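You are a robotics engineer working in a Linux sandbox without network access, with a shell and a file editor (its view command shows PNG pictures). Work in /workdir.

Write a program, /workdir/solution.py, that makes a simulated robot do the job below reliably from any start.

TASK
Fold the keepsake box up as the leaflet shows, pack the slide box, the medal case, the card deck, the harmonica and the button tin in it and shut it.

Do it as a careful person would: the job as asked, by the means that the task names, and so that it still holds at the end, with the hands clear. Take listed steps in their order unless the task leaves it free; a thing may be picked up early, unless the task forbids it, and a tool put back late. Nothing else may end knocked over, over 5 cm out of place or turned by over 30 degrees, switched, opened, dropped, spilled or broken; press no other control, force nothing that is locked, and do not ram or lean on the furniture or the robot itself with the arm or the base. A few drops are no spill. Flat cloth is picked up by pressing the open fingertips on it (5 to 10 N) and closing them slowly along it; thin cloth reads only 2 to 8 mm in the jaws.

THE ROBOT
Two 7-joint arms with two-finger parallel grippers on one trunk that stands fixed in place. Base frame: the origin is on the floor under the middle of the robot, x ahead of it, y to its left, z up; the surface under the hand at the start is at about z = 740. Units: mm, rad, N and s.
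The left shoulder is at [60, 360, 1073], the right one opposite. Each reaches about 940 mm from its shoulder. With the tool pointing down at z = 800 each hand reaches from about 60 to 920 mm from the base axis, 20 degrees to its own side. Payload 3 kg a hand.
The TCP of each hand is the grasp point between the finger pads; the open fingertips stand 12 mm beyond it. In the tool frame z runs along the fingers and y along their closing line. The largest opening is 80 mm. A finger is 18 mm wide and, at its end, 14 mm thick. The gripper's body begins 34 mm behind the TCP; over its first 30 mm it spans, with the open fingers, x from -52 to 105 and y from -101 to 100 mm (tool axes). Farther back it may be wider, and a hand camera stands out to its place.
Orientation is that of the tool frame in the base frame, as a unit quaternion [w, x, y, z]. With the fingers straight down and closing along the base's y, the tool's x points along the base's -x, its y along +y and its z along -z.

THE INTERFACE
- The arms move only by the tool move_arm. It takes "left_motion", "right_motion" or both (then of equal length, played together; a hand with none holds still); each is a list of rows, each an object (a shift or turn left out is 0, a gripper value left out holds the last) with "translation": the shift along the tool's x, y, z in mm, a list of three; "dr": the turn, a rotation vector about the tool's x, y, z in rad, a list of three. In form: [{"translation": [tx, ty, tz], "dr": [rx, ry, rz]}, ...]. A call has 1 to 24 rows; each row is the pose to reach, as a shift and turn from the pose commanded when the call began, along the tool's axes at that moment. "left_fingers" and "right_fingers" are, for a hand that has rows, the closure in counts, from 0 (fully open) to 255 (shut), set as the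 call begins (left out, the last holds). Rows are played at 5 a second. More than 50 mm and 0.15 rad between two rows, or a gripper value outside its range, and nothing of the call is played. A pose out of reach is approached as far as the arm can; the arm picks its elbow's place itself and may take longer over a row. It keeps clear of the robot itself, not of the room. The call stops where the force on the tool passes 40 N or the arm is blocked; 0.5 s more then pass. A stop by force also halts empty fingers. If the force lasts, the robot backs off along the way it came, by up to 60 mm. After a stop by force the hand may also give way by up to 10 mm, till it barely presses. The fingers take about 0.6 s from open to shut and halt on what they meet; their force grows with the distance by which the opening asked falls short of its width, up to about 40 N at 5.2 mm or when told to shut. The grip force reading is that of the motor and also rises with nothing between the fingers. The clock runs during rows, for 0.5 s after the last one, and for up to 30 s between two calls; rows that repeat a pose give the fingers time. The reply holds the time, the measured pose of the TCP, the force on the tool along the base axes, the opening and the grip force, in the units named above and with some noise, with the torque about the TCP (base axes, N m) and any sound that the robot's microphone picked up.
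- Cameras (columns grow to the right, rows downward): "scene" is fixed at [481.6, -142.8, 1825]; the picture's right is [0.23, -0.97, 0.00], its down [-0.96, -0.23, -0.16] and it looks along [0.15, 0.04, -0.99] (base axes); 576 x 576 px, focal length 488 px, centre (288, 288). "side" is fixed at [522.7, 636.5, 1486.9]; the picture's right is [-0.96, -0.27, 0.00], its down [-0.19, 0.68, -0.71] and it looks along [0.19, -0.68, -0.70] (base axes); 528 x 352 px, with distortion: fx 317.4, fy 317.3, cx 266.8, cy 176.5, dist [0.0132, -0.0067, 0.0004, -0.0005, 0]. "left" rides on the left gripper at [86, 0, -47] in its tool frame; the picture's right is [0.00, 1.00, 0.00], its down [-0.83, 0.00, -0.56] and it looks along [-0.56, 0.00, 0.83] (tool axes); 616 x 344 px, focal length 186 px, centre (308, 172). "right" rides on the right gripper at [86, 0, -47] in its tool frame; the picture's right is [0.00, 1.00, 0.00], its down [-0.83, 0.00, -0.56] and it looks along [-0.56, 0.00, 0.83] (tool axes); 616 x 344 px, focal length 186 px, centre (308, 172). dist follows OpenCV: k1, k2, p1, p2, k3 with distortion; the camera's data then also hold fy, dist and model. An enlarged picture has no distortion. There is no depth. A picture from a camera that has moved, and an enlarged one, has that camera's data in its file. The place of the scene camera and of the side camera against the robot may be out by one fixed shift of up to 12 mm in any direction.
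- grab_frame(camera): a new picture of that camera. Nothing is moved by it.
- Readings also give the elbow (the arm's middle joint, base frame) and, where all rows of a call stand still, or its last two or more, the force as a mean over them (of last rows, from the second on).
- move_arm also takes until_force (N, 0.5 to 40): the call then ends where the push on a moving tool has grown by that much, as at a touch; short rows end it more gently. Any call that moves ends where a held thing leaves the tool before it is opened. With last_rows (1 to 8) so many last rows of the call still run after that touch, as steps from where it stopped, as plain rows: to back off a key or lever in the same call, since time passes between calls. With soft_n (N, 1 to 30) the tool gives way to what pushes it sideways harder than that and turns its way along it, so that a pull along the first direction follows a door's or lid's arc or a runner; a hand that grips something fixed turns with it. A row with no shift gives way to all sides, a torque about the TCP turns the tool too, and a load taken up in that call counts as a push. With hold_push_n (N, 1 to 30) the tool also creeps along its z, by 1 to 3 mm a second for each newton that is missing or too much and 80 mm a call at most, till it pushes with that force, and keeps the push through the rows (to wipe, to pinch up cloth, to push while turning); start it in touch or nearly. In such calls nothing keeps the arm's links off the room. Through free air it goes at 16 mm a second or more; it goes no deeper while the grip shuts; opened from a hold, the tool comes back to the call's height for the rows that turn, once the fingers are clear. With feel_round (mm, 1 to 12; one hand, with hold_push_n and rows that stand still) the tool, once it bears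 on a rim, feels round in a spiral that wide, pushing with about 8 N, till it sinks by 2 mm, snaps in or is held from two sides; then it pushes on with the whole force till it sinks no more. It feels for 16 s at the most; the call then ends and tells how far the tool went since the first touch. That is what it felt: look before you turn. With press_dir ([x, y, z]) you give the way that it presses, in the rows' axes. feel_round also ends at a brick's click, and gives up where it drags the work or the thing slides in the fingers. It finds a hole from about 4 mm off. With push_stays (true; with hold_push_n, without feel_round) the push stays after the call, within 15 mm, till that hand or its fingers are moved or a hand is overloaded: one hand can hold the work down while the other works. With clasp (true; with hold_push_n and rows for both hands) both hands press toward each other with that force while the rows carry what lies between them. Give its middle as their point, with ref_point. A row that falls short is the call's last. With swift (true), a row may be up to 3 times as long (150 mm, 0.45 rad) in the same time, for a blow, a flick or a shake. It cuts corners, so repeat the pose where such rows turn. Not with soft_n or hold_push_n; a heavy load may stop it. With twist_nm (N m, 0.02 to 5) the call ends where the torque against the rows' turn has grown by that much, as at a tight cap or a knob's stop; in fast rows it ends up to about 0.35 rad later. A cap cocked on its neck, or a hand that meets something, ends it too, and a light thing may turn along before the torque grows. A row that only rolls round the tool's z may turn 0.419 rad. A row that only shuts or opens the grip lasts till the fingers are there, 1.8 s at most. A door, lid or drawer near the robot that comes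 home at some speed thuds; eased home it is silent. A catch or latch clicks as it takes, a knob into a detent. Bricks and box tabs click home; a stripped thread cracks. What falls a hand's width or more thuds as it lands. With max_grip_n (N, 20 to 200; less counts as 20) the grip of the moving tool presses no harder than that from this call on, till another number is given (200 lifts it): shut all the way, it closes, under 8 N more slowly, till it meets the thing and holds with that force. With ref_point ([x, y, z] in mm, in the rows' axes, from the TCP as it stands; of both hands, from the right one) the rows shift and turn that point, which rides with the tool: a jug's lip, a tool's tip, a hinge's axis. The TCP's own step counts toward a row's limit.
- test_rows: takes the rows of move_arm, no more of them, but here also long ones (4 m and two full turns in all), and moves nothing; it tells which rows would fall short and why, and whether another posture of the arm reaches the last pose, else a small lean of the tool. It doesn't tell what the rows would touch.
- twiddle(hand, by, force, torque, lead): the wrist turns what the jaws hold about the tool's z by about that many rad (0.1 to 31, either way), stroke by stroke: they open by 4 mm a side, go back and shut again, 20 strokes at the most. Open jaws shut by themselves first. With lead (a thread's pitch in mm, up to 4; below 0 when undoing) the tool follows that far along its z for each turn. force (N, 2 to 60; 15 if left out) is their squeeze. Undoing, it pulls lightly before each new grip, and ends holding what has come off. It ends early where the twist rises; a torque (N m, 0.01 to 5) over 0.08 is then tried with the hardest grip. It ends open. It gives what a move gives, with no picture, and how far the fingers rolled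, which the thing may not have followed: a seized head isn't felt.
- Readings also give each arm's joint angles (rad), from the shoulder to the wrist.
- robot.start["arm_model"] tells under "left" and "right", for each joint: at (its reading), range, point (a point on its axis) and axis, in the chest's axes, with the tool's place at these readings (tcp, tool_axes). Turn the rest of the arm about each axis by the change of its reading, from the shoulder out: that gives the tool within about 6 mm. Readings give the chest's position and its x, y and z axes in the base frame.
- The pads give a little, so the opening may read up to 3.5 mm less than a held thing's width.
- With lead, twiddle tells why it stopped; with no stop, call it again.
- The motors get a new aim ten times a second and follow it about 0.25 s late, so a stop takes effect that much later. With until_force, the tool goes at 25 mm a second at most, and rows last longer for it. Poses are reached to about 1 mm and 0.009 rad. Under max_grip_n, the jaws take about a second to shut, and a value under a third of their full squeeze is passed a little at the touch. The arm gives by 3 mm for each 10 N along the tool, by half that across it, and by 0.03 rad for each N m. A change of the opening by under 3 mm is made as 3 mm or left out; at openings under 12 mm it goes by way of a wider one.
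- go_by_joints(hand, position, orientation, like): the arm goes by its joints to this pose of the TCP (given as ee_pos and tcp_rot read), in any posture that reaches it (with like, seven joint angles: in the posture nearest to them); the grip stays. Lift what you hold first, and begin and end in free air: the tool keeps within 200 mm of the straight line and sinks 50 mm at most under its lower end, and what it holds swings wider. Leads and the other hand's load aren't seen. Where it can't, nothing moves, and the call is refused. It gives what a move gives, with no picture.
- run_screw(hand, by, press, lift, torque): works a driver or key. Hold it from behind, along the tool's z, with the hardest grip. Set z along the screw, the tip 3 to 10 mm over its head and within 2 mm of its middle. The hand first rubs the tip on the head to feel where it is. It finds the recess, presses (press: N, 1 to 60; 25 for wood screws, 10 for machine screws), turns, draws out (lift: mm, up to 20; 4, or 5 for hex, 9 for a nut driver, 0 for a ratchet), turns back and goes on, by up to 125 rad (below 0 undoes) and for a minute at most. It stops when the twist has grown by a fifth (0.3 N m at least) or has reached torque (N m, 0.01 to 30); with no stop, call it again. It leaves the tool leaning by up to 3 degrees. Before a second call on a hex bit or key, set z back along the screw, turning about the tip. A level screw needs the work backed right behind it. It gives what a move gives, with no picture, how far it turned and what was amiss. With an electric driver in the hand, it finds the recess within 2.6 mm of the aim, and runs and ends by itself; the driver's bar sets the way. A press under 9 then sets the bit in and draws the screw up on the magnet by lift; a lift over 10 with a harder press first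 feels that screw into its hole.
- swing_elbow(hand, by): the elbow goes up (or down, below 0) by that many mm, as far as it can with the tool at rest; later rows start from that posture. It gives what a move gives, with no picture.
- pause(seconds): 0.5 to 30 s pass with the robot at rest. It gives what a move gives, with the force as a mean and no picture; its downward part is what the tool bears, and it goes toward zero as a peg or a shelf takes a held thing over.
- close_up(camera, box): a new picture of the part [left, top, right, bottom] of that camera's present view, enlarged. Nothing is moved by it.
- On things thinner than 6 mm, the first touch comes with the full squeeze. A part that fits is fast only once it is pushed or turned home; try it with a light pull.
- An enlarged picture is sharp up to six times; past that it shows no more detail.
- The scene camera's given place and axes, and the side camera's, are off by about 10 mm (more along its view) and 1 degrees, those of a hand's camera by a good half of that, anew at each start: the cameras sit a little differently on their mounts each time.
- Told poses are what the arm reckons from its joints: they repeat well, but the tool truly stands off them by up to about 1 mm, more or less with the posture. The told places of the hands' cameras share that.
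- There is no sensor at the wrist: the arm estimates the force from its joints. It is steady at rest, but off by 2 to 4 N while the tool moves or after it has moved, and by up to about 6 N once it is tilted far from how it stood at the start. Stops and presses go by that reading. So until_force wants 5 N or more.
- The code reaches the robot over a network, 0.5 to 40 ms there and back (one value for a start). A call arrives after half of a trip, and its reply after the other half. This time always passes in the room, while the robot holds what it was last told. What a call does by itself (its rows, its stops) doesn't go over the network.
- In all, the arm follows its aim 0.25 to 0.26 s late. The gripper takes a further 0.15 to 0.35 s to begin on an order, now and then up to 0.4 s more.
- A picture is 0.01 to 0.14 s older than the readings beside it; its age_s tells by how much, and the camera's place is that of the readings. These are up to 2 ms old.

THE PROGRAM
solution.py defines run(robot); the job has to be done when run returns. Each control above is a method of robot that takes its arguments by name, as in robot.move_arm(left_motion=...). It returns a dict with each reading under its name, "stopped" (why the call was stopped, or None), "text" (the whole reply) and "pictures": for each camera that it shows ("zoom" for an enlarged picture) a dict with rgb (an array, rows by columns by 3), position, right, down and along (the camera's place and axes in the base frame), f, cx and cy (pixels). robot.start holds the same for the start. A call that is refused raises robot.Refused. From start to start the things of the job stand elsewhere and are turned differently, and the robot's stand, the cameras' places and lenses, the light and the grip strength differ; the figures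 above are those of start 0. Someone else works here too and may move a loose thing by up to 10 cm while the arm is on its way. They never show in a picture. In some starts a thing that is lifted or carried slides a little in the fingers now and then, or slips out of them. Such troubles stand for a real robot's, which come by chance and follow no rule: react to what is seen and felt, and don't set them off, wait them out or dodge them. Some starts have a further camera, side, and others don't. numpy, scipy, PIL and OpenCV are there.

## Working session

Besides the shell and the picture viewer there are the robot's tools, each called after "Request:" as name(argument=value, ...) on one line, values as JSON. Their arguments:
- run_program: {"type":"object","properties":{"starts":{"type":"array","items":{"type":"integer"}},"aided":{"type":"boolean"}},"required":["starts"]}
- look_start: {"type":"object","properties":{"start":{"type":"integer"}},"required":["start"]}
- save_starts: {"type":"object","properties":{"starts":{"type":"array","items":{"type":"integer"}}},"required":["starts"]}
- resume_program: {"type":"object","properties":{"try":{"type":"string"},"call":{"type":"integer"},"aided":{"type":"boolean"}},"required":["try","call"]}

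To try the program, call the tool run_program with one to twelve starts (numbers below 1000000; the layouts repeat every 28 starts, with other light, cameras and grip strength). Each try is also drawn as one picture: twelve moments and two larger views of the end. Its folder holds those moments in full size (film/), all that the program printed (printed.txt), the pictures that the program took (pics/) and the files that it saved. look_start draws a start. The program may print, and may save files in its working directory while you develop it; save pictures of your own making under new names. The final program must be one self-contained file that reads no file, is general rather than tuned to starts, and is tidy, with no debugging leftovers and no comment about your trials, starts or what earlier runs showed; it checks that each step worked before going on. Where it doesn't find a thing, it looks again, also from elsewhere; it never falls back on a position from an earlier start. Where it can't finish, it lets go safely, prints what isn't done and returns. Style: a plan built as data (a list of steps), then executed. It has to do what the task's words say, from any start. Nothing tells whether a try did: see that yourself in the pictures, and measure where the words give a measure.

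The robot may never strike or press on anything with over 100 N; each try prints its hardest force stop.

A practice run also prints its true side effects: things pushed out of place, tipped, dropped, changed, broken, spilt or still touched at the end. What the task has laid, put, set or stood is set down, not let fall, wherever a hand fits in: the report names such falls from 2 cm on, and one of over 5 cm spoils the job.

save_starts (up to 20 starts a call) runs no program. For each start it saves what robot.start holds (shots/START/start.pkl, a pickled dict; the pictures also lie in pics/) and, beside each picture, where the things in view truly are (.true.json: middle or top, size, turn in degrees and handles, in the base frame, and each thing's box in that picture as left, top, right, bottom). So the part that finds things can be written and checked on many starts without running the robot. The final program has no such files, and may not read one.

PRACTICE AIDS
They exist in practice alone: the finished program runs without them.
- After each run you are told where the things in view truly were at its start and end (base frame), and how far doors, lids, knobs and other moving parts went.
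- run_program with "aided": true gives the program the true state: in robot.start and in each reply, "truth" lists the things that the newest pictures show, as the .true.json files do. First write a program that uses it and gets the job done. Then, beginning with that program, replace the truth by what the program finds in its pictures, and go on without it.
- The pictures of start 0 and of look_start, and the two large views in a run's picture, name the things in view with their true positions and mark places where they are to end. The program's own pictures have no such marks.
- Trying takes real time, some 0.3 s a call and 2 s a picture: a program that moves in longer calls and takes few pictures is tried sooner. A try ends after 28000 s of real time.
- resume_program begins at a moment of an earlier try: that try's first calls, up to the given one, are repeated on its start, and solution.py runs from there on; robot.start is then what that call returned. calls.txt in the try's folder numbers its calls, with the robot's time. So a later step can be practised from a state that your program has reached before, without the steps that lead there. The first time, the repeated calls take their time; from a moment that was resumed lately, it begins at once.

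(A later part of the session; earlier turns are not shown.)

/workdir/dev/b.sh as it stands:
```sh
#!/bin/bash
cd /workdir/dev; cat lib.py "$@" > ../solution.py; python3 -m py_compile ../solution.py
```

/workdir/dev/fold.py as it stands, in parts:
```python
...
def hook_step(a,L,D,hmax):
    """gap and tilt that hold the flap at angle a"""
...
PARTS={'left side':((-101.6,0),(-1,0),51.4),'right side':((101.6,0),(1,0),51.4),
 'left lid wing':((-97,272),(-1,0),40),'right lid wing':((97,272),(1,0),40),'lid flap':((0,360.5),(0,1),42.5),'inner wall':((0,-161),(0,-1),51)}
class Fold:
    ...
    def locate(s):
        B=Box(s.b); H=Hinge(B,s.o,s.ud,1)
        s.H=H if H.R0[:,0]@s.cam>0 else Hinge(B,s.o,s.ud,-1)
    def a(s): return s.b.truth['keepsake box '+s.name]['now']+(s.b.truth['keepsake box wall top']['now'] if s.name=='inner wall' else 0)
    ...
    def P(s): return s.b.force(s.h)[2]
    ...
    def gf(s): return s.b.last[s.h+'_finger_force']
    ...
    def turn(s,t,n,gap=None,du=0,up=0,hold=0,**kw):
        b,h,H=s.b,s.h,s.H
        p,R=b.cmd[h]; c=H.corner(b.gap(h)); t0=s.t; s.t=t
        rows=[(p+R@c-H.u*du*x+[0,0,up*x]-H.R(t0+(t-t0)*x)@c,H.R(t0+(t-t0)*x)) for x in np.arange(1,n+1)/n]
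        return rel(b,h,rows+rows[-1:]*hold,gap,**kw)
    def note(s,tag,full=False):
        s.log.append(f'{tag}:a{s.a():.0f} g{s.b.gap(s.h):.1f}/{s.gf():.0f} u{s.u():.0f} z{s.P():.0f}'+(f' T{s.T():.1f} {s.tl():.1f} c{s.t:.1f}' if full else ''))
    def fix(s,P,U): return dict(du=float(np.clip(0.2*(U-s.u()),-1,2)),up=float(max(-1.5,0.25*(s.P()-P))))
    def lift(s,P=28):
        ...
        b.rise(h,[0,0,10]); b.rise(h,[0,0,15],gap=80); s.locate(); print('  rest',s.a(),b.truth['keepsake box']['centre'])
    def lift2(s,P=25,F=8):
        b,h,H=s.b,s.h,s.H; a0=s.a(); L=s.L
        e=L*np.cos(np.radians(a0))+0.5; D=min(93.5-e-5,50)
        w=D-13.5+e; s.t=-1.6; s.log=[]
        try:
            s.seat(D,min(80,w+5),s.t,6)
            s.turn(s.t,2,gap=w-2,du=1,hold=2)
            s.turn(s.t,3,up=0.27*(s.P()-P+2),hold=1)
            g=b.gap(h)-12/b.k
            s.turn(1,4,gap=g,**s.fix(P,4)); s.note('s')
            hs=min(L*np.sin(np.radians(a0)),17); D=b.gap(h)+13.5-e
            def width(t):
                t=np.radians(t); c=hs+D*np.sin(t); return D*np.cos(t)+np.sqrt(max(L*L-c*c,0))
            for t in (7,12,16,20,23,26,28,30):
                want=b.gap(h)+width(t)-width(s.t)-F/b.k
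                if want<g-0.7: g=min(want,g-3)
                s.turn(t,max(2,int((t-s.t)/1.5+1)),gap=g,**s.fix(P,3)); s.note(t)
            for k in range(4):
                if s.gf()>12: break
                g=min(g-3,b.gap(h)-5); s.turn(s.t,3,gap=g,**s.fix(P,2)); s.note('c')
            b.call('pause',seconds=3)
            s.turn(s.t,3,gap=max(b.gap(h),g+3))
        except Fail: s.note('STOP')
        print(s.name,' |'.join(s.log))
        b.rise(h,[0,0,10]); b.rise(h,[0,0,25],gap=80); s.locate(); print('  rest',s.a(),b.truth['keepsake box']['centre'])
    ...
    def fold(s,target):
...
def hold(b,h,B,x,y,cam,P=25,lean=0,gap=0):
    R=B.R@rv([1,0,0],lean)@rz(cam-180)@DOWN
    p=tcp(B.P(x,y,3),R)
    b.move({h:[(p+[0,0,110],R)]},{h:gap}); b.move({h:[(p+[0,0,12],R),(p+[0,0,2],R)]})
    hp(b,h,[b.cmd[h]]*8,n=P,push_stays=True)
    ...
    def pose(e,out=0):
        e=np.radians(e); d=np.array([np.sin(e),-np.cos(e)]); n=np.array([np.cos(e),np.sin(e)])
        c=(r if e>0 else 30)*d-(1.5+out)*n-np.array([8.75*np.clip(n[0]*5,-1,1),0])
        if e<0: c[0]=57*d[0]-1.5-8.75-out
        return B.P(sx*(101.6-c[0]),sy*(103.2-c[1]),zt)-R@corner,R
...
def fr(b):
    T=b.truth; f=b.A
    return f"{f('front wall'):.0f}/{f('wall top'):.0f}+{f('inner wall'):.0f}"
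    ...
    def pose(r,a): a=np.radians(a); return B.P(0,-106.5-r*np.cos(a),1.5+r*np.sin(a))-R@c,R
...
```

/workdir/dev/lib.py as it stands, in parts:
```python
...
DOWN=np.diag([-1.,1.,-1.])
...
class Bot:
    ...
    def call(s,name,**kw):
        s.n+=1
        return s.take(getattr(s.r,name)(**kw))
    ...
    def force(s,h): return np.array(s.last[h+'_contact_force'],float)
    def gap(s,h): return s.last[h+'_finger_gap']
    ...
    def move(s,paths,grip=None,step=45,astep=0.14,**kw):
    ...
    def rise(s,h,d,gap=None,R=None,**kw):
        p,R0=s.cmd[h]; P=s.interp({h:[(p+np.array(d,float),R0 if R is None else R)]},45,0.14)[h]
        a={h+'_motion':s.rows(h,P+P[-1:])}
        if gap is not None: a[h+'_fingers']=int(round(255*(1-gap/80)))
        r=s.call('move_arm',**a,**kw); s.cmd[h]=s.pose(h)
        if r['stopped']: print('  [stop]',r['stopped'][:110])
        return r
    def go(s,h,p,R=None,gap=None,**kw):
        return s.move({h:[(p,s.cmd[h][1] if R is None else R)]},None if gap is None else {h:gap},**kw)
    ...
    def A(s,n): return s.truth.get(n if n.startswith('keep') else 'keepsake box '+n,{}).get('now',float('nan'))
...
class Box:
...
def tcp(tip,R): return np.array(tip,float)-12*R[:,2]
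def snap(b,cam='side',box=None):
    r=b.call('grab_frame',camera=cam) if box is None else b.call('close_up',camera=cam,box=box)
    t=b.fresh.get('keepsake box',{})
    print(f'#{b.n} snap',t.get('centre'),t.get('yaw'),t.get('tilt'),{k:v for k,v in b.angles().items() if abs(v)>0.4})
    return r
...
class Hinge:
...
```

Request:
resume_program(try="053_start10", call=501, aided=true)

```text
start 10: the program ran to its end; ended at 785 s after 14 calls; force stops 0; side effects: keep box is still touched; picture: runs/058_start10/film.png
truly, at the start (base frame, mm): keepsake box middle [622.0, -43.0, 741.0], turned -4.0 degrees; slide box middle [656.0, 464.0, 750.0], turned 52.0 degrees; keepsake box inside top [622.0, -42.0, 743.0], turned -4.0 degrees; medal case middle [811.0, 419.0, 750.0], turned -10.0 degrees; card deck middle [537.0, -503.0, 749.0], turned -175.0 degrees; harmonica middle [652.0, -360.0, 749.0], turned 114.0 degrees; button tin middle [883.0, -291.0, 750.0], turned -138.0 degrees; keepsake box inner wall middle [607.0, -232.0, 741.0], turned to 0.0 degrees (shut 90.0, open 0.0); keepsake box left front ear middle [485.0, -166.0, 741.0], turned to -0.0 degrees (shut 90.0, open 0.0); keepsake box wall top middle [610.0, -204.0, 741.0], turned to -0.0 degrees (shut 90.0, open 0.0); keepsake box left back ear middle [505.0, 97.0, 741.0], turned to 0.0 degrees (shut 90.0, open 0.0); keepsake box back wall middle [632.0, 88.0, 741.0], turned to -0.0 degrees (shut 90.0, open 0.0); keepsake box front wall middle [612.0, -175.0, 741.0], turned to -0.0 degrees (shut 90.0, open 0.0); keepsake box left lid wing middle [524.0, 227.0, 741.0], turned to 0.0 degrees (shut 90.0, open 0.0); keepsake box lid middle [641.0, 215.0, 741.0], turned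 to 0.0 degrees (shut 90.0, open 0.0); keepsake box left side middle [495.0, -34.0, 741.0], turned to 0.0 degrees (shut 90.0, open 0.0)
truly, at the end (base frame, mm): keepsake box middle [636.0, -9.0, 741.0], turned 0.0 degrees; slide box middle [656.0, 464.0, 750.0], turned 52.0 degrees; keepsake box inside top [636.0, -7.0, 743.0], turned 0.0 degrees; medal case middle [811.0, 419.0, 750.0], turned -10.0 degrees; card deck middle [537.0, -503.0, 749.0], turned -175.0 degrees; harmonica middle [652.0, -360.0, 749.0], turned 114.0 degrees; button tin middle [883.0, -291.0, 750.0], turned -138.0 degrees; keepsake box back wall middle [637.0, 123.0, 741.0], turned to 0.0 degrees (shut 90.0, open 0.0); keepsake box inner wall middle [635.0, -122.0, 794.0], turned to 77.2 degrees (shut 90.0, open 0.0); keepsake box wall top middle [635.0, -147.0, 785.0], turned to 38.3 degrees (shut 90.0, open 0.0); keepsake box left back ear middle [563.0, 96.0, 768.0], turned to 88.4 degrees (shut 90.0, open 0.0); keepsake box right back ear middle [710.0, 96.0, 768.0], turned to 86.2 degrees (shut 90.0, open 0.0); keepsake box front wall middle [635.0, -131.0, 762.0], turned to 52.1 degrees (shut 90.0, open 0.0); keepsake box left front ear middle [562.0, -113.0, 768.0], turned to 86.6 degrees (shut 90.0, open 0.0); keepsake box left side middle [534.0, -8.0, 767.0], turned to 89.0 degrees (shut 90.0, open 0.0); keepsake box right side middle [738.0, -10.0, 767.0], turned to 88.8 degrees (shut 90.0, open 0.0)
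truly, parts that move: keepsake box inner wall turns from 90 (shut) to 0 (open) degrees: 0 at the start, 0 to 123.1 on the way, 77.2 at the end; keepsake box left front ear turns from 90 (shut) to 0 (open) degrees: -0 at the start, -0 to 90 on the way, 86.6 at the end; keepsake box wall top turns from 90 (shut) to 0 (open) degrees: -0 at the start, -0 to 71.1 on the way, 38.3 at the end; keepsake box left back ear turns from 90 (shut) to 0 (open) degrees: 0 at the start, 0 to 88.4 on the way, 88.4 at the end; keepsake box back wall turns from 90 (shut) to 0 (open) degrees: -0 at the start, -0 to -0 on the way, 0 at the end; keepsake box front wall turns from 90 (shut) to 0 (open) degrees: -0 at the start, -0 to 90.6 on the way, 52.1 at the end; keepsake box left lid wing turns from 90 (shut) to 0 (open) degrees: 0 at the start, 0 to 0 on the way, 0 at the end; keepsake box lid turns from 90 (shut) to 0 (open) degrees: 0 at the start, 0 to 0 on the way, 0 at the end
open 20.1 90/50+123 [0.8 2.5 1.4] [-1.8 -0.2] 14.6 1.6 []
down 13.1 90/50+123 [0.  3.6 2. ] [-1.8 -0.2] 14.6 1.6 []
down 11.7 90/51+122 [-2.   0.3  7.6] [-1.4 -0.1] 14.3 1.8 []
down 11.5 90/53+120 [-1.6 -1.6 13.9] [-1.1 -0.3] 14.3 0.4 []
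down 10.7 90/61+112 [-3.4 -4.1 22.3] [-0.5 -0.6] 14.6 4.3 []
down 9.9 90/68+105 [-3.  -5.8 29. ] [-2.2  0.8] 15.1 5.4 []
wait 9.6 90/71+102 [-2.6 -5.6 28.2] [-2.3  1. ] 15.4 6.3 []
shut 9.6 89/71+103 [ 1.2 -1.5 23.4] [-2.9  1.1] 13.8 24.1 []
down 9.6 89/71+103 [ 0.  -2.1 27.2] [-2.6  1.1] 13.8 24.0 []
down 9.6 89/71+103 [-2.9 -3.2 33.4] [-1.8  1. ] 13.8 23.9 []
open 9.9 89/71+104 [ 4.7  0.5 12.7] [-3.3  1.6] 39.7 0.1 []
#14 snap [636.0, -9.0, 741.0] 0.0 0 {'inner wall': 77.2, 'wall top': 38.3, 'left back ear': 88.4, 'right back ear': 86.2, 'front wall': 52.1, 'left front ear': 86.6, 'left side': 89.0, 'right side': 88.8}
```

```bash
cd /workdir && sed -n 501,512p runs/058_start10/calls.txt; cat > dev/e19.py <<'E'
def extra(b): return [k+':'+str(b.last[k]) for k in b.last if k not in b.r.start and 'allow' not in k and 'still' not in k and 'mean' not in k]
def run(robot):
    b=Bot(robot); b.k=2.5; h='right'; b.strict=False
    b.call('grab_frame',camera=h)
    def pr(t): print(t,round(b.pose(h)[0][2]-752,1),fr(b),b.force(h),b.force('left')[:2],b.gap(h),b.last[h+'_finger_force'],extra(b))
    pr('start')
    for k in range(3):
        if b.force(h)[2]<13: break
        p,R=b.cmd[h]; b.go(h,p+[0,-1,0.4*(b.force(h)[2]-10)]); pr('ease')
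    p,R=b.cmd[h]; b.move({h:[(p-[0,2.5,0],R)]*6},{h:10}); pr('shut')
    for k in range(6):
        p,R=b.cmd[h]; b.go(h,p+[-0.5,0,-2.5]); pr('down')
        if b.force(h)[2]>28: break
    p,R=b.cmd[h]; b.move({h:[(p+[0,0,0.3*b.force(h)[2]],R)]*4},{h:40});pr('open'); b.rise(h,[0,0,90]); snap(b,'right')
E
dev/b.sh fold.py e19.py
```

```text
501 770.3 s grab_frame
502 770.3 s grab_frame
503 771.6 s move_arm
504 772.4 s move_arm
505 773.1 s move_arm
506 773.8 s move_arm
507 775.2 s move_arm
508 775.9 s move_arm
509 779.4 s pause
510 780.9 s move_arm
511 781.6 s move_arm
512 782.4 s move_arm
```

Request:
resume_program(try="058_start10", call=509, aided=true)

```text
start 10: the program ran to its end; ended at 791 s after 14 calls; force stops 0; side effects: keep box is still touched; picture: runs/059_start10/film.png
truly, at the start (base frame, mm): keepsake box middle [622.0, -43.0, 741.0], turned -4.0 degrees; slide box middle [656.0, 464.0, 750.0], turned 52.0 degrees; keepsake box inside top [622.0, -42.0, 743.0], turned -4.0 degrees; medal case middle [811.0, 419.0, 750.0], turned -10.0 degrees; card deck middle [537.0, -503.0, 749.0], turned -175.0 degrees; harmonica middle [652.0, -360.0, 749.0], turned 114.0 degrees; button tin middle [883.0, -291.0, 750.0], turned -138.0 degrees; keepsake box inner wall middle [607.0, -232.0, 741.0], turned to 0.0 degrees (shut 90.0, open 0.0); keepsake box left front ear middle [485.0, -166.0, 741.0], turned to -0.0 degrees (shut 90.0, open 0.0); keepsake box wall top middle [610.0, -204.0, 741.0], turned to -0.0 degrees (shut 90.0, open 0.0); keepsake box left back ear middle [505.0, 97.0, 741.0], turned to 0.0 degrees (shut 90.0, open 0.0); keepsake box back wall middle [632.0, 88.0, 741.0], turned to -0.0 degrees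 (shut 90.0, open 0.0); keepsake box front wall middle [612.0, -175.0, 741.0], turned to -0.0 degrees (shut 90.0, open 0.0); keepsake box left lid wing middle [524.0, 227.0, 741.0], turned to 0.0 degrees (shut 90.0, open 0.0); keepsake box lid middle [641.0, 215.0, 741.0], turned to 0.0 degrees (shut 90.0, open 0.0); keepsake box left side middle [495.0, -34.0, 741.0], turned to 0.0 degrees (shut 90.0, open 0.0)
truly, at the end (base frame, mm): keepsake box middle [636.0, -9.0, 741.0], turned 0.0 degrees; slide box middle [656.0, 464.0, 750.0], turned 52.0 degrees; keepsake box inside top [636.0, -8.0, 743.0], turned 0.0 degrees; medal case middle [811.0, 419.0, 750.0], turned -10.0 degrees; card deck middle [537.0, -503.0, 749.0], turned -175.0 degrees; harmonica middle [652.0, -360.0, 749.0], turned 114.0 degrees; button tin middle [883.0, -291.0, 750.0], turned -138.0 degrees; keepsake box back wall middle [637.0, 123.0, 741.0], turned to 0.0 degrees (shut 90.0, open 0.0); keepsake box inner wall middle [635.0, -123.0, 794.0], turned to 77.2 degrees (shut 90.0, open 0.0); keepsake box wall top middle [635.0, -147.0, 785.0], turned to 37.5 degrees (shut 90.0, open 0.0); keepsake box left back ear middle [563.0, 95.0, 768.0], turned to 88.4 degrees (shut 90.0, open 0.0); keepsake box right back ear middle [710.0, 95.0, 768.0], turned to 86.2 degrees (shut 90.0, open 0.0); keepsake box left side middle [534.0, -9.0, 767.0], turned to 89.0 degrees (shut 90.0, open 0.0); keepsake box right side middle [738.0, -10.0, 767.0], turned to 88.8 degrees (shut 90.0, open 0.0); keepsake box lid middle [638.0, 250.0, 741.0], turned to -0.0 degrees (shut 90.0, open 0.0); keepsake box left lid wing middle [521.0, 254.0, 742.0], turned to 0.1 degrees (shut 90.0, open 0.0)
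truly, parts that move: keepsake box inner wall turns from 90 (shut) to 0 (open) degrees: 0 at the start, 0 to 123.1 on the way, 77.2 at the end; keepsake box left front ear turns from 90 (shut) to 0 (open) degrees: -0 at the start, -0 to 90 on the way, 86.6 at the end; keepsake box wall top turns from 90 (shut) to 0 (open) degrees: -0 at the start, -0 to 71.3 on the way, 37.5 at the end; keepsake box left back ear turns from 90 (shut) to 0 (open) degrees: 0 at the start, 0 to 88.4 on the way, 88.4 at the end; keepsake box back wall turns from 90 (shut) to 0 (open) degrees: -0 at the start, -0 to -0 on the way, 0 at the end; keepsake box front wall turns from 90 (shut) to 0 (open) degrees: -0 at the start, -0 to 90.6 on the way, 52.1 at the end; keepsake box left lid wing turns from 90 (shut) to 0 (open) degrees: 0 at the start, 0 to 0.1 on the way, 0.1 at the end; keepsake box lid turns from 90 (shut) to 0 (open) degrees: 0 at the start, 0 to 0 on the way, -0 at the end
start 9.9 90/71+102 [-2.6 -5.6 28.2] [-2.3  1. ] 15.4 6.2 []
ease 9.9 89/71+102 [ 0.7 -2.4 15.7] [-3.   1.2] 14.6 4.3 []
ease 10.1 89/71+102 [ 5.6 -0.4  8.9] [-3.7  1.3] 14.6 5.0 []
shut 17.3 90/63+117 [-0.8  3.9 -4. ] [-3.3  0.5] 9.2 3.3 []
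down 17.3 90/63+117 [-0.5  2.8  0.5] [-3.1  0.5] 9.2 3.5 []
down 16.3 90/63+117 [-1.   2.3  3.2] [-3.   0.6] 9.2 3.4 []
down 13.8 90/62+117 [0.1 3.1 3.3] [-2.7  0.5] 9.2 3.1 []
down 11.6 90/62+118 [0.7 2.9 3.9] [-2.8  0.3] 9.2 3.7 []
down 10.8 90/62+118 [-0.9  2.   7.6] [-2.4  0.2] 9.2 2.7 []
down 10.8 90/62+117 [-2.9  1.  13.3] [-2.2  0.2] 9.2 3.4 []
open 11.2 89/60+102 [-0.4  0.   5.3] [-2.5  0.3] 40.5 0.3 []
#14 snap [636.0, -9.0, 741.0] 0.0 0 {'inner wall': 77.2, 'wall top': 37.5, 'left back ear': 88.4, 'right back ear': 86.2, 'left side': 89.0, 'right side': 88.8}
```

```bash
cd /workdir && sed -n 510,524p runs/059_start10/calls.txt | tr '\n' ';'; cat > dev/e19.py <<'E'
def extra(b): return [k+':'+str(b.last[k]) for k in b.last if k not in b.r.start and 'allow' not in k and 'still' not in k and 'mean' not in k]
def run(robot):
    b=Bot(robot); b.k=2.5; h='right'; b.strict=False
    b.call('grab_frame',camera=h)
    def pr(t): print(t,round(b.pose(h)[0][2]-752,1),fr(b),b.force(h),b.force('left')[:2],b.gap(h),b.last[h+'_finger_force'],extra(b))
    pr('start')
    for k in range(8):
        p,R=b.cmd[h]; b.go(h,p+[-0.5,0.5,-2.5]); pr('down')
        if b.force(h)[2]>29: break
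    b.call('pause',seconds=3);pr('wait')
    p,R=b.cmd[h]; b.move({h:[(p+[0,0,0.3*b.force(h)[2]],R)]*4},{h:40});pr('open'); b.rise(h,[0,0,90]); snap(b,'right')
E
dev/b.sh fold.py e19.py
```

```text
510 779.4 s grab_frame;511 780.1 s move_arm;512 780.9 s move_arm;513 782.3 s move_arm;514 784.0 s move_arm;515 784.7 s move_arm;516 785.4 s move_arm;517 786.1 s move_arm;518 786.9 s move_arm;519 787.6 s move_arm;520 788.3 s move_arm;521 789.6 s move_arm;522 790.8 s move_arm;523 790.8 s grab_frame;
```

Request:
resume_program(try="059_start10", call=520, aided=true)

```text
start 10: the program ran to its end; ended at 799 s after 10 calls; force stops 0; side effects: keep box is still touched; picture: runs/060_start10/film.png
truly, at the start (base frame, mm): keepsake box middle [622.0, -43.0, 741.0], turned -4.0 degrees; slide box middle [656.0, 464.0, 750.0], turned 52.0 degrees; keepsake box inside top [622.0, -42.0, 743.0], turned -4.0 degrees; medal case middle [811.0, 419.0, 750.0], turned -10.0 degrees; card deck middle [537.0, -503.0, 749.0], turned -175.0 degrees; harmonica middle [652.0, -360.0, 749.0], turned 114.0 degrees; button tin middle [883.0, -291.0, 750.0], turned -138.0 degrees; keepsake box inner wall middle [607.0, -232.0, 741.0], turned to 0.0 degrees (shut 90.0, open 0.0); keepsake box left front ear middle [485.0, -166.0, 741.0], turned to -0.0 degrees (shut 90.0, open 0.0); keepsake box wall top middle [610.0, -204.0, 741.0], turned to -0.0 degrees (shut 90.0, open 0.0); keepsake box left back ear middle [505.0, 97.0, 741.0], turned to 0.0 degrees (shut 90.0, open 0.0); keepsake box back wall middle [632.0, 88.0, 741.0], turned to -0.0 degrees (shut 90.0, open 0.0); keepsake box front wall middle [612.0, -175.0, 741.0], turned to -0.0 degrees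 (shut 90.0, open 0.0); keepsake box left lid wing middle [524.0, 227.0, 741.0], turned to 0.0 degrees (shut 90.0, open 0.0); keepsake box lid middle [641.0, 215.0, 741.0], turned to 0.0 degrees (shut 90.0, open 0.0); keepsake box left side middle [495.0, -34.0, 741.0], turned to 0.0 degrees (shut 90.0, open 0.0)
truly, at the end (base frame, mm): keepsake box middle [636.0, -9.0, 741.0], turned 0.0 degrees; slide box middle [656.0, 464.0, 750.0], turned 52.0 degrees; keepsake box inside top [636.0, -7.0, 743.0], turned 0.0 degrees; medal case middle [811.0, 419.0, 750.0], turned -10.0 degrees; card deck middle [537.0, -503.0, 749.0], turned -175.0 degrees; harmonica middle [652.0, -360.0, 749.0], turned 114.0 degrees; button tin middle [883.0, -291.0, 750.0], turned -138.0 degrees; keepsake box back wall middle [637.0, 123.0, 741.0], turned to 0.0 degrees (shut 90.0, open 0.0); keepsake box wall top middle [635.0, -113.0, 794.0], turned to 72.5 degrees (shut 90.0, open 0.0); keepsake box inner wall middle [635.0, -109.0, 769.0], turned to 106.3 degrees (shut 90.0, open 0.0); keepsake box front wall middle [635.0, -116.0, 767.0], turned to 89.7 degrees (shut 90.0, open 0.0); keepsake box left back ear middle [564.0, 95.0, 768.0], turned to 88.4 degrees (shut 90.0, open 0.0); keepsake box right back ear middle [710.0, 95.0, 768.0], turned to 86.2 degrees (shut 90.0, open 0.0); keepsake box left side middle [534.0, -8.0, 767.0], turned to 89.0 degrees (shut 90.0, open 0.0); keepsake box right side middle [738.0, -10.0, 767.0], turned to 88.8 degrees (shut 90.0, open 0.0); keepsake box lid middle [638.0, 250.0, 741.0], turned to -0.0 degrees (shut 90.0, open 0.0)
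truly, parts that move: keepsake box inner wall turns from 90 (shut) to 0 (open) degrees: 0 at the start, 0 to 117.6 on the way, 106.3 at the end; keepsake box left front ear turns from 90 (shut) to 0 (open) degrees: -0 at the start, -0 to 90 on the way, 89.6 at the end; keepsake box wall top turns from 90 (shut) to 0 (open) degrees: -0 at the start, -0 to 78.8 on the way, 72.5 at the end; keepsake box left back ear turns from 90 (shut) to 0 (open) degrees: 0 at the start, 0 to 88.4 on the way, 88.4 at the end; keepsake box back wall turns from 90 (shut) to 0 (open) degrees: -0 at the start, -0 to -0 on the way, 0 at the end; keepsake box front wall turns from 90 (shut) to 0 (open) degrees: -0 at the start, -0 to 90.5 on the way, 89.7 at the end; keepsake box left lid wing turns from 90 (shut) to 0 (open) degrees: 0 at the start, 0 to 0 on the way, 0 at the end; keepsake box lid turns from 90 (shut) to 0 (open) degrees: 0 at the start, 0 to 0 on the way, -0 at the end
start 10.8 90/62+117 [-2.9  1.  13.3] [-2.2  0.2] 9.2 3.0 []
down 10.6 90/64+115 [-0.9 -0.5 16.4] [-2.2  0. ] 9.2 3.4 []
down 9.8 90/70+109 [-3.6 -1.4 22.2] [-1.8 -0.1] 9.7 4.9 []
down 9.3 90/78+102 [-4.9 -4.4 24.7] [-1.5  0.1] 9.2 23.9 []
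down 9.3 90/78+102 [-3.4 -5.5 28.3] [-1.3  0. ] 9.2 24.0 []
down 9.3 90/78+102 [-6.3 -6.8 34.8] [-1.  0.] 9.2 24.0 []
wait 9.2 90/78+102 [-5.9 -6.5 34.5] [-0.8  0.1] 9.5 24.4 []
open 9.1 90/79+100 [ 3.4 -1.3 13.2] [-2.4  0.7] 39.4 0.2 []
#10 snap [636.0, -9.0, 741.0] 0.0 0 {'wall top': 72.5, 'inner wall': 106.3, 'front wall': 89.7, 'left back ear': 88.4, 'right back ear': 86.2, 'left side': 89.0, 'right side': 88.8}
```

```bash
cd /workdir && tail -5 runs/060_start10/calls.txt | tr '\n' ';'; cat > dev/e19.py <<'E'
def extra(b): return [k+':'+str(b.last[k]) for k in b.last if k not in b.r.start and 'allow' not in k and 'still' not in k and 'mean' not in k]
def run(robot):
    b=Bot(robot); b.k=2.5; h='right'; b.strict=False
    b.call('grab_frame',camera=h)
    def pr(t): print(t,round(b.pose(h)[0][2]-752,1),fr(b),b.force(h),b.force('left')[:2],b.gap(h),b.last[h+'_finger_force'],extra(b))
    pr('start'); B=Box(b); R=B.R@DOWN
    b.move({h:[(tcp(B.P(0,-103,30),R),R),(tcp(B.P(0,-103,11),R),R)]},{h:30});pr('at')
    for k in range(10):
        p,R=b.cmd[h]; b.go(h,p+[-0.5,0.3,-2.5]); pr('down')
        if b.force(h)[2]>29: break
    b.call('pause',seconds=3);pr('wait')
    b.rise(h,[0,0,90]); snap(b,'right')
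E
dev/b.sh fold.py e19.py
```

```text
526 792.7 s move_arm;527 796.2 s pause;528 797.5 s move_arm;529 798.7 s move_arm;530 798.7 s grab_frame;
```

Request:
resume_program(try="060_start10", call=530, aided=true)

```text
start 10: the program ran to its end; ended at 810 s after 13 calls; force stops 0; side effects: keep box is still touched; picture: runs/061_start10/film.png
truly, at the start (base frame, mm): keepsake box middle [622.0, -43.0, 741.0], turned -4.0 degrees; slide box middle [656.0, 464.0, 750.0], turned 52.0 degrees; keepsake box inside top [622.0, -42.0, 743.0], turned -4.0 degrees; medal case middle [811.0, 419.0, 750.0], turned -10.0 degrees; card deck middle [537.0, -503.0, 749.0], turned -175.0 degrees; harmonica middle [652.0, -360.0, 749.0], turned 114.0 degrees; button tin middle [883.0, -291.0, 750.0], turned -138.0 degrees; keepsake box inner wall middle [607.0, -232.0, 741.0], turned to 0.0 degrees (shut 90.0, open 0.0); keepsake box left front ear middle [485.0, -166.0, 741.0], turned to -0.0 degrees (shut 90.0, open 0.0); keepsake box wall top middle [610.0, -204.0, 741.0], turned to -0.0 degrees (shut 90.0, open 0.0); keepsake box left back ear middle [505.0, 97.0, 741.0], turned to 0.0 degrees (shut 90.0, open 0.0); keepsake box back wall middle [632.0, 88.0, 741.0], turned to -0.0 degrees (shut 90.0, open 0.0); keepsake box front wall middle [612.0, -175.0, 741.0], turned to -0.0 degrees (shut 90.0, open 0.0); keepsake box left lid wing middle [524.0, 227.0, 741.0], turned to 0.0 degrees (shut 90.0, open 0.0); keepsake box lid middle [641.0, 215.0, 741.0], turned to 0.0 degrees (shut 90.0, open 0.0); keepsake box left side middle [495.0, -34.0, 741.0], turned to 0.0 degrees (shut 90.0, open 0.0)
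truly, at the end (base frame, mm): keepsake box middle [636.0, -9.0, 741.0], turned 0.0 degrees; slide box middle [656.0, 464.0, 750.0], turned 52.0 degrees; keepsake box inside top [636.0, -7.0, 743.0], turned 0.0 degrees; medal case middle [811.0, 419.0, 750.0], turned -10.0 degrees; card deck middle [537.0, -503.0, 749.0], turned -175.0 degrees; harmonica middle [652.0, -360.0, 749.0], turned 114.0 degrees; button tin middle [883.0, -291.0, 750.0], turned -138.0 degrees; keepsake box wall top middle [635.0, -113.0, 793.0], turned to 86.9 degrees (shut 90.0, open 0.0); keepsake box back wall middle [637.0, 123.0, 741.0], turned to 0.0 degrees (shut 90.0, open 0.0); keepsake box inner wall middle [636.0, -109.0, 768.0], turned to 92.3 degrees (shut 90.0, open 0.0); keepsake box front wall middle [635.0, -116.0, 767.0], turned to 89.4 degrees (shut 90.0, open 0.0); keepsake box left back ear middle [564.0, 95.0, 767.0], turned to 88.4 degrees (shut 90.0, open 0.0); keepsake box right back ear middle [710.0, 95.0, 767.0], turned to 86.2 degrees (shut 90.0, open 0.0); keepsake box left side middle [534.0, -8.0, 767.0], turned to 89.2 degrees (shut 90.0, open 0.0); keepsake box right side middle [738.0, -10.0, 767.0], turned to 89.2 degrees (shut 90.0, open 0.0); keepsake box lid middle [638.0, 250.0, 741.0], turned to -0.0 degrees (shut 90.0, open 0.0)
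truly, parts that move: keepsake box inner wall turns from 90 (shut) to 0 (open) degrees: 0 at the start, 0 to 117.2 on the way, 92.3 at the end; keepsake box left front ear turns from 90 (shut) to 0 (open) degrees: -0 at the start, -0 to 90 on the way, 89.6 at the end; keepsake box wall top turns from 90 (shut) to 0 (open) degrees: -0 at the start, -0 to 88.2 on the way, 86.9 at the end; keepsake box left back ear turns from 90 (shut) to 0 (open) degrees: 0 at the start, 0 to 88.4 on the way, 88.4 at the end; keepsake box back wall turns from 90 (shut) to 0 (open) degrees: -0 at the start, -0 to -0 on the way, 0 at the end; keepsake box front wall turns from 90 (shut) to 0 (open) degrees: -0 at the start, -0 to 90.6 on the way, 89.4 at the end; keepsake box left lid wing turns from 90 (shut) to 0 (open) degrees: 0 at the start, 0 to 0 on the way, 0 at the end; keepsake box lid turns from 90 (shut) to 0 (open) degrees: 0 at the start, 0 to 0 on the way, -0 at the end
start 91.3 90/72+106 [0.3 1.4 0.5] [-0.2 -0.2] 39.4 0.0 []
at 11.0 90/72+107 [ 1.2  1.  -0.3] [-0.3 -0.5] 30.5 0.2 []
down 9.7 90/72+107 [1.  0.7 1.2] [ 0.1 -1. ] 30.5 0.1 []
down 9.6 90/72+107 [-1.5 -0.2  7.5] [ 0.2 -0.6] 30.5 0.2 []
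down 9.3 90/74+105 [ 0.1 -0.5 10.5] [ 0.  -0.8] 30.5 0.1 []
down 8.8 90/79+100 [-2.2 -1.2 14.4] [ 0.7 -0.7] 30.5 0.0 []
down 8.8 90/79+100 [-1.1 -1.1 18. ] [ 0.7 -0.9] 30.5 0.1 ['heard:click, click']
down 8.6 90/80+100 [-4.  -4.2 24.7] [ 1.5 -1. ] 30.5 0.0 []
down 8.2 90/84+97 [-6.3 -5.6 28.1] [ 2.1 -1.4] 30.5 0.1 []
down 8.0 91/88+93 [-5.2 -6.  32.5] [ 2.1 -1. ] 30.5 0.0 []
wait 7.9 91/88+92 [-5.1 -5.7 31.9] [ 1.7 -1. ] 30.5 0.1 []
#13 snap [636.0, -9.0, 741.0] 0.0 0 {'wall top': 86.9, 'inner wall': 92.3, 'front wall': 89.4, 'left back ear': 88.4, 'right back ear': 86.2, 'left side': 89.2, 'right side': 89.2}
```

```bash
cd /workdir
python3 - <<'E'
s=open('dev/fold.py').read()
s=s.replace("'left lid wing':((-97,272),(-1,0),40),'right lid wing':((97,272),(1,0),40)","'left lid wing':((-97,240),(-1,0),43),'right lid wing':((97,240),(1,0),43)")
s=s.replace("def lift2(s,P=25,F=8):","def lift2(s,amax=125,P=25,F=8):")
s=s.replace("""            for k in range(4):
                if s.gf()>12: break
                g=min(g-3,b.gap(h)-5); s.turn(s.t,3,gap=g,**s.fix(P,2)); s.note('c')
            b.call('pause',seconds=3)
            s.turn(s.t,3,gap=max(b.gap(h),g+3))
""","""            s.log.append(f'D{D:.1f}')
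            gend,_=hook_step(amax,L,D,25); g0=g; n=int(np.ceil((g0-gend)/7))
            for k in range(1,n+1):
                if s.gf()>14: break
                g=g0+(gend-g0)*k/n; s.turn(30-5*max(0,2*k/n-1),3,gap=g,**s.fix(P-5,0)); s.note('c')
            b.call('pause',seconds=4); s.note('w')
            s.turn(s.t,3,gap=b.gap(h)+8,up=0.25*(s.P()-8)); s.note('o')
            s.turn(s.t,3,gap=b.gap(h)+15); s.note('o')
""")
open('dev/fold.py','w').write(s)
E
cat > dev/e20.py <<'E'
def run(robot):
    b=Bot(robot); b.k=2.5; h='left'
    b.go('right',[550,-330,950]); b.rise(h,[0,0,110]); b.call('grab_frame',camera='scene')
    for name,cam,am in (('lid flap',[-1,0,0],165),('right lid wing',[0,1,0],160),('left lid wing',[0,1,0],160)):
      F=Fold(b,h,name,cam)
      b.move({h:[F.H.pose(45,80,0,110)]},{h:80}); b.call('grab_frame',camera=h);F.locate()
      for k in range(4):
        b.move({h:[F.H.pose(45,80,0,70)]},{h:80})
        if F.a()<3: F.lift()
        elif F.a()<60: F.lift2(am)
      b.rise(h,[0,0,60],gap=80)
    b.go(h,[500,420,950]); snap(b,'scene');snap(b,'side')
E
dev/b.sh fold.py e20.py; tail -1 runs/061_start10/calls.txt
```

```text
543 810.2 s grab_frame
```

Request:
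resume_program(try="061_start10", call=543, aided=true)

```text
start 10: the program ran to its end; ended at 1209 s after 253 calls; force stops 1, the hardest at 40 N; side effects: none; picture: runs/062_start10/film.png
truly, at the start (base frame, mm): keepsake box middle [622.0, -43.0, 741.0], turned -4.0 degrees; slide box middle [656.0, 464.0, 750.0], turned 52.0 degrees; keepsake box inside top [622.0, -42.0, 743.0], turned -4.0 degrees; medal case middle [811.0, 419.0, 750.0], turned -10.0 degrees; card deck middle [537.0, -503.0, 749.0], turned -175.0 degrees; harmonica middle [652.0, -360.0, 749.0], turned 114.0 degrees; button tin middle [883.0, -291.0, 750.0], turned -138.0 degrees; keepsake box inner wall middle [607.0, -232.0, 741.0], turned to 0.0 degrees (shut 90.0, open 0.0); keepsake box left front ear middle [485.0, -166.0, 741.0], turned to -0.0 degrees (shut 90.0, open 0.0); keepsake box wall top middle [610.0, -204.0, 741.0], turned to -0.0 degrees (shut 90.0, open 0.0); keepsake box left back ear middle [505.0, 97.0, 741.0], turned to 0.0 degrees (shut 90.0, open 0.0); keepsake box back wall middle [632.0, 88.0, 741.0], turned to -0.0 degrees (shut 90.0, open 0.0); keepsake box front wall middle [612.0, -175.0, 741.0], turned to -0.0 degrees (shut 90.0, open 0.0); keepsake box left lid wing middle [524.0, 227.0, 741.0], turned to 0.0 degrees (shut 90.0, open 0.0); keepsake box lid middle [641.0, 215.0, 741.0], turned to 0.0 degrees (shut 90.0, open 0.0); keepsake box left side middle [495.0, -34.0, 741.0], turned to 0.0 degrees (shut 90.0, open 0.0)
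truly, at the end (base frame, mm): keepsake box middle [630.0, -41.0, 742.0], turned 0.0 degrees; slide box middle [656.0, 464.0, 750.0], turned 52.0 degrees; keepsake box inside top [630.0, -40.0, 743.0], turned 0.0 degrees; medal case middle [811.0, 419.0, 750.0], turned -10.0 degrees; card deck middle [537.0, -503.0, 749.0], turned -175.0 degrees; harmonica middle [652.0, -360.0, 749.0], turned 114.0 degrees; button tin middle [883.0, -291.0, 750.0], turned -138.0 degrees; keepsake box lid flap middle [627.0, 339.0, 749.0], turned to 21.5 degrees (shut 90.0, open 0.0); keepsake box wall top middle [631.0, -145.0, 793.0], turned to 86.6 degrees (shut 90.0, open 0.0); keepsake box front wall middle [631.0, -148.0, 767.0], turned to 89.4 degrees (shut 90.0, open 0.0); keepsake box inner wall middle [631.0, -141.0, 768.0], turned to 92.6 degrees (shut 90.0, open 0.0); keepsake box left lid wing middle [511.0, 220.0, 748.0], turned to 19.6 degrees (shut 90.0, open 0.0); keepsake box lid middle [628.0, 218.0, 741.0], turned to 0.0 degrees (shut 90.0, open 0.0); keepsake box left side middle [528.0, -42.0, 767.0], turned to 89.2 degrees (shut 90.0, open 0.0); keepsake box right lid wing middle [744.0, 222.0, 745.0], turned to 11.3 degrees (shut 90.0, open 0.0); keepsake box right side middle [732.0, -41.0, 767.0], turned to 89.2 degrees (shut 90.0, open 0.0)
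truly, parts that move: keepsake box inner wall turns from 90 (shut) to 0 (open) degrees: 0 at the start, 0 to 107 on the way, 92.6 at the end; keepsake box left front ear turns from 90 (shut) to 0 (open) degrees: -0 at the start, -0 to -0 on the way, -0 at the end; keepsake box wall top turns from 90 (shut) to 0 (open) degrees: -0 at the start, -0 to 88.2 on the way, 86.6 at the end; keepsake box left back ear turns from 90 (shut) to 0 (open) degrees: 0 at the start, 0 to 88.4 on the way, 87.7 at the end; keepsake box back wall turns from 90 (shut) to 0 (open) degrees: -0 at the start, -0.1 to -0 on the way, -0 at the end; keepsake box front wall turns from 90 (shut) to 0 (open) degrees: -0 at the start, -0 to 90.6 on the way, 89.4 at the end; keepsake box left lid wing turns from 90 (shut) to 0 (open) degrees: 0 at the start, 0 to 43.5 on the way, 19.6 at the end; keepsake box lid turns from 90 (shut) to 0 (open) degrees: 0 at the start, 0 to 0.1 on the way, 0 at the end
est 4.0 [630.0, -35.0, 742.0]
stop stopped in row 2 (left hand): the force on the tool passed i
right lid wing s:a8 g71.0/7 u4 z13 |7:a18 g69.9/11 u3 z12 |12:a25 g69.1/9 u2 z15 |STOP:a8 g58.9/0 u2 z2
  rest 8.1 [624.0, -36.0, 742.0]
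right lid wing s:a11 g72.4/10 u1 z15 |7:a22 g71.3/6 u4 z13 |12:a31 g69.9/11 u2 z15 |16:a11 g61.3/0 u2 z19 |20:a11 g54.8/0 u-4 z20 |23:a11 g48.6/0 u-3 z19 |26:a11 g42.1/0 u-5 z19 |28:a11 g35.9/0 u-6 z20 |30:a11 g29.7/0 u-4 z20 |D42.8 |c:a11 g23.8/0 u-4 z18 |c:a11 g17.8/0 u-4 z18 |c:a11 g11.9/0 u-4 z17 |c:a11 g7.3/0 u-4 z16 |w:a11 g7.3/0 u-4 z16 |o:a11 g13.2/0 u1 z13 |o:a11 g27.8/0 u1 z3
  rest 11.3 [624.0, -38.0, 742.0]
left lid wing s:a0 g74.2/8 u5 z21 |t:a4 g74.0/7 u7 z22 |s:a4 g73.7/18 u8 z23 |8:a13 g73.2/17 u9 z24 |11:a18 g72.6/16 u9 z24 |14:a24 g71.8/13 u7 z25
  rest 7.9 [624.0, -37.0, 742.0]
left lid wing s:a10 g72.6/10 u6 z18 |7:a20 g71.8/7 u4 z15 |12:a28 g68.3/6 u4 z16 |16:a36 g66.7/11 u3 z18 |20:a15 g57.0/0 u4 z22 |23:a15 g50.8/0 u-1 z19 |26:a15 g44.6/0 u-3 z18 |28:a15 g38.6/0 u-4 z18 |30:a15 g32.1/0 u-4 z18 |D43.0 |c:a15 g26.2/0 u-6 z15 |c:a15 g19.2/0 u-6 z16 |c:a15 g13.2/0 u-4 z16 |c:a15 g8.1/0 u-5 z15 |w:a15 g7.8/0 u-4 z15 |o:a15 g13.8/0 u-1 z17 |o:a15 g28.4/0 u1 z5
  rest 15.3 [622.0, -38.0, 742.0]
left lid wing s:a18 g72.6/9 u5 z16 |7:a15 g67.8/4 u3 z15 |12:a24 g66.7/10 u3 z19 |16:a31 g63.7/12 u5 z22 |20:a38 g60.5/12 u7 z23 |23:a42 g57.5/9 u4 z22 |26:a18 g47.5/0 u2 z19 |28:a18 g40.2/0 u-2 z17 |30:a18 g33.8/0 u-3 z17 |D44.1 |c:a18 g26.7/0 u-5 z14 |c:a18 g20.8/0 u-4 z15 |c:a18 g14.0/0 u-4 z14 |c:a18 g7.3/0 u-4 z15 |w:a18 g7.3/0 u-4 z15 |o:a18 g14.3/0 u0 z14 |o:a18 g28.6/0 u1 z4
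  rest 18.5 [625.0, -39.0, 742.0]
left lid wing s:a21 g72.6/9 u5 z16 |7:a31 g66.2/1 u4 z16 |12:a40 g64.0/9 u3 z18 |16:a37 g56.2/0 u6 z20 |20:a44 g54.3/12 u4 z25 |23:a20 g44.6/0 u2 z20 |26:a20 g36.2/0 u-2 z18 |28:a20 g29.2/0 u-3 z18 |30:a20 g22.1/0 u-5 z18 |D44.8 |c:a20 g17.3/0 u-5 z16 |c:a20 g12.2/0 u-4 z16 |c:a20 g7.8/0 u-4 z16 |w:a20 g7.8/0 u-3 z16 |o:a20 g13.8/0 u2 z15 |o:a20 g28.4/0 u2 z5
  rest 19.6 [630.0, -41.0, 742.0]
#252 snap [630.0, -41.0, 742.0] 0.0 0 {'lid flap': 21.5, 'wall top': 86.6, 'front wall': 89.4, 'inner wall': 92.6, 'left lid wing': 19.6, 'left side': 89.2, 'right lid wing': 11.3, 'right side': 89.2, 'left back ear': 87.7}
#253 snap [630.0, -41.0, 742.0] 0.0 0 {'lid flap': 21.5, 'wall top': 86.6, 'front wall': 89.4, 'inner wall': 92.6, 'left lid wing': 19.6, 'left side': 89.2, 'right lid wing': 11.3, 'right side': 89.2}
```

```bash
cd /workdir && head -14 runs/062_start10/printed.txt | cut -c1-230
```

```text
lid flap s:a0 g73.2/7 u2 z21 |t:a4 g72.9/7 u5 z21 |s:a4 g72.1/17 u5 z21 |8:a14 g71.3/14 u6 z22 |11:a19 g71.0/13 u6 z25 |14:a24 g70.2/12 u9 z25
  rest 7.8 [634.0, -19.0, 742.0]
solution.py:146: RuntimeWarning: invalid value encountered in sqrt
  w=np.sqrt(q@q-17.5**2); h=np.degrees(np.arctan2(q[1],q[0])-np.arctan2(17.5,w))
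lid flap s:a11 g72.4/9 u3 z16 |7:a21 g71.6/7 u2 z17 |12:a30 g69.9/11 u4 z19 |16:a38 g68.3/6 u3 z21 |20:a47 g65.9/9 u-1 z23 |23:a21 g57.5/0 u1 z23 |26:a21 g51.0/0 u-1 z22 |28:a21 g44.6/0 u-3 z21 |30:a21 g38.1/0 u-4 z20 |D43.3 |c:a2
  rest 21.2 [634.0, -20.0, 742.0]
lid flap s:a24 g70.7/6 u3 z15 |7:a36 g68.3/8 u2 z17 |12:a46 g65.6/7 u2 z19 |16:a22 g57.0/0 u2 z20 |20:a22 g49.1/0 u-1 z19 |23:a22 g42.1/0 u-3 z20 |26:a22 g34.3/0 u-6 z20 |28:a22 g27.0/0 u-4 z20 |30:a22 g20.0/0 u-5 z19 |D44.1 |c:a2
  rest 21.5 [634.0, -25.0, 742.0]
lid flap s:a24 g72.1/9 u2 z17 |7:a36 g69.4/8 u4 z16 |12:a27 g61.6/0 u4 z18 |16:a34 g59.9/12 u3 z22 |20:a22 g51.0/0 u3 z21 |23:a22 g42.4/0 u-0 z20 |26:a22 g34.3/0 u-3 z20 |28:a22 g27.3/0 u-4 z19 |30:a22 g19.2/0 u-4 z19 |D45.6 |c:a2
  rest 21.7 [634.0, -34.0, 742.0]
right lid wing s:a0 g70.5/3 u-0 z17 |t:a6 g70.2/2 u6 z18 |s:a6 g69.1/16 u6 z18 |8:a14 g68.3/14 u6 z20 |11:a0 g62.1/0 u-2 z23
  rest 0.1 [631.0, -34.0, 742.0]
right lid wing s:a0 g74.0/6 u-3 z17 |t:a6 g73.4/6 u6 z18 |s:a6 g72.4/16 u5 z18 |8:a15 g71.6/14 u5 z19 |11:a21 g71.0/13 u9 z22 |14:a4 g60.8/0 u-5 z23
  rest 4.0 [630.0, -35.0, 742.0]
```

```bash
cd /workdir && cat >> dev/fold.py <<'E'
class Sweep:
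    def __init__(s,b,h,B,name,along,cam,g=30):
        s.b=b;s.h=h;s.name=name;o,ud,s.L=PARTS[name]; o=(o[0],along) if ud[0] else (along,o[1])
        H=Hinge(B,o,ud,1); s.H=H if H.R0[:,0]@cam>0 else Hinge(B,o,ud,-1); s.g=g; s.log=[]
    def a(s): return s.b.A(s.name)+(s.b.A('wall top') if s.name=='inner wall' else 0)
    def pose(s,u,z): return s.H.o+s.H.u*(u-s.g/2)+[0,0,z+11.7],s.H.R0
    def U(s): return (s.b.force(s.h)-s.F0)@s.H.u
    def note(s,t):
        b=s.b; s.log.append(f"{t}:a{s.a():.0f} u{s.U():.0f} z{(b.force(s.h)-s.F0)[2]:.0f} gf{b.last[s.h+'_finger_force']:.0f}")
    def arrive(s):
        b,h=s.b,s.h
        b.move({h:[s.pose(s.L+8,90)]},{h:s.g}); b.call('grab_frame',camera=h)
        b.move({h:[s.pose(s.L+8,12),s.pose(s.L+8,4)]}); s.F0=b.force(h)
        z=1
        for k in range(6):
            b.move({h:[s.pose(s.L+8,z)]}); f=(b.force(h)-s.F0)[2]
            if f>3.5: break
            z-=1.2
        s.z0=z+f*0.3; s.note(f'z0={s.z0:.1f}/{b.pose(h)[0][2]-751.7:.1f}')
    def load(s,u,z,N):
        b,h=s.b,s.h
        for k in range(8):
            b.move({h:[s.pose(u,z)]*2},step=3); f=s.U(); s.note(f'{u-s.L:.1f}')
            if f>N-2: break
            u-=min(3,max(1,(N-f)/4))
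        return u
    def first(s,N=20,top=32):
        b,h,L=s.b,s.h,s.L; z=s.z0-0.5
        u=s.load(L,z,N); d=L-u
        for a in (4,8,14,20,26,top):
            r=np.radians(a); b.move({h:[s.pose((L-d)*np.cos(r),z+(L-d*0.5)*np.sin(r))]},step=1); s.note(a)
        b.call('pause',seconds=2)
        p,R=b.cmd[h]; b.move({h:[(p+s.H.u*(d+3)+[0,0,2],R)]},step=4); b.move({h:[s.pose(L+8,12),s.pose(L+8,s.z0+0.7)]}); s.note('rest')
        print(s.name,' |'.join(s.log)); s.log=[]
    def second(s,amax,N=9):
        b,h,L=s.b,s.h,s.L; z=s.z0+0.7; a0=s.a(); e=lambda a:np.array([np.cos(np.radians(a)),np.sin(np.radians(a))])
        u=s.load(L*e(a0)[0]+1,z,N); d=L*e(a0)[0]-u; low=L*e(a0)[1]-z
        def pt(a):
            q1=L*e(a)-[d*np.clip((60-a)/30,0,1)-1.5*e(a)[1],low]
            q2=(L-8)*e(a)+1.5*e(a-90)+[0,1.5]; k=np.clip((a-50)/40,0,1)
            return s.pose(*(q1*(1-k)+q2*k))
        for a in [x for x in (15,22,30,40,50,60,75,90,110,130,145) if a0+3<x<amax-4]+[amax]:
            b.move({h:[pt(a)]},step=2.5 if a<55 else 6); s.note(a)
        b.call('pause',seconds=4); s.note('w')
        b.move({h:[pt(a) for a in np.arange(amax-15,amax*0.5,-15)]},step=8); b.rise(h,[0,0,60]); s.note('rest')
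        print(' ',' |'.join(s.log),b.truth['keepsake box']['centre']); s.log=[]
E
cat > dev/e21.py <<'E'
def run(robot):
    b=Bot(robot); b.k=2.5; h='left'
    b.rise(h,[0,0,110]); b.go('left',[560,400,920]); b.call('grab_frame',camera='scene'); B=Box(b)
    b.go('right',B.P(0,0,170))
    hold(b,'right',B,0,187,-90,P=30)
    for name in ('right lid wing','left lid wing'):
        S=Sweep(b,h,B,name,325,[0,1,0]); S.arrive(); S.first(); S.second(160)
    b.go(h,[560,450,950]); b.rise('right',[0,0,80]); b.call('grab_frame',camera='scene'); B=Box(b)
    hold(b,'right',B,-65,205,180,P=30)
    S=Sweep(b,h,B,'lid flap',65,[1,0,0]); S.arrive(); S.first(); S.second(165)
    b.go(h,[500,420,950]); b.rise('right',[0,0,110]); b.go('right',[500,-300,950]); snap(b,'scene');snap(b,'side')
E
dev/b.sh fold.py e21.py
```

```text
(no output)
```

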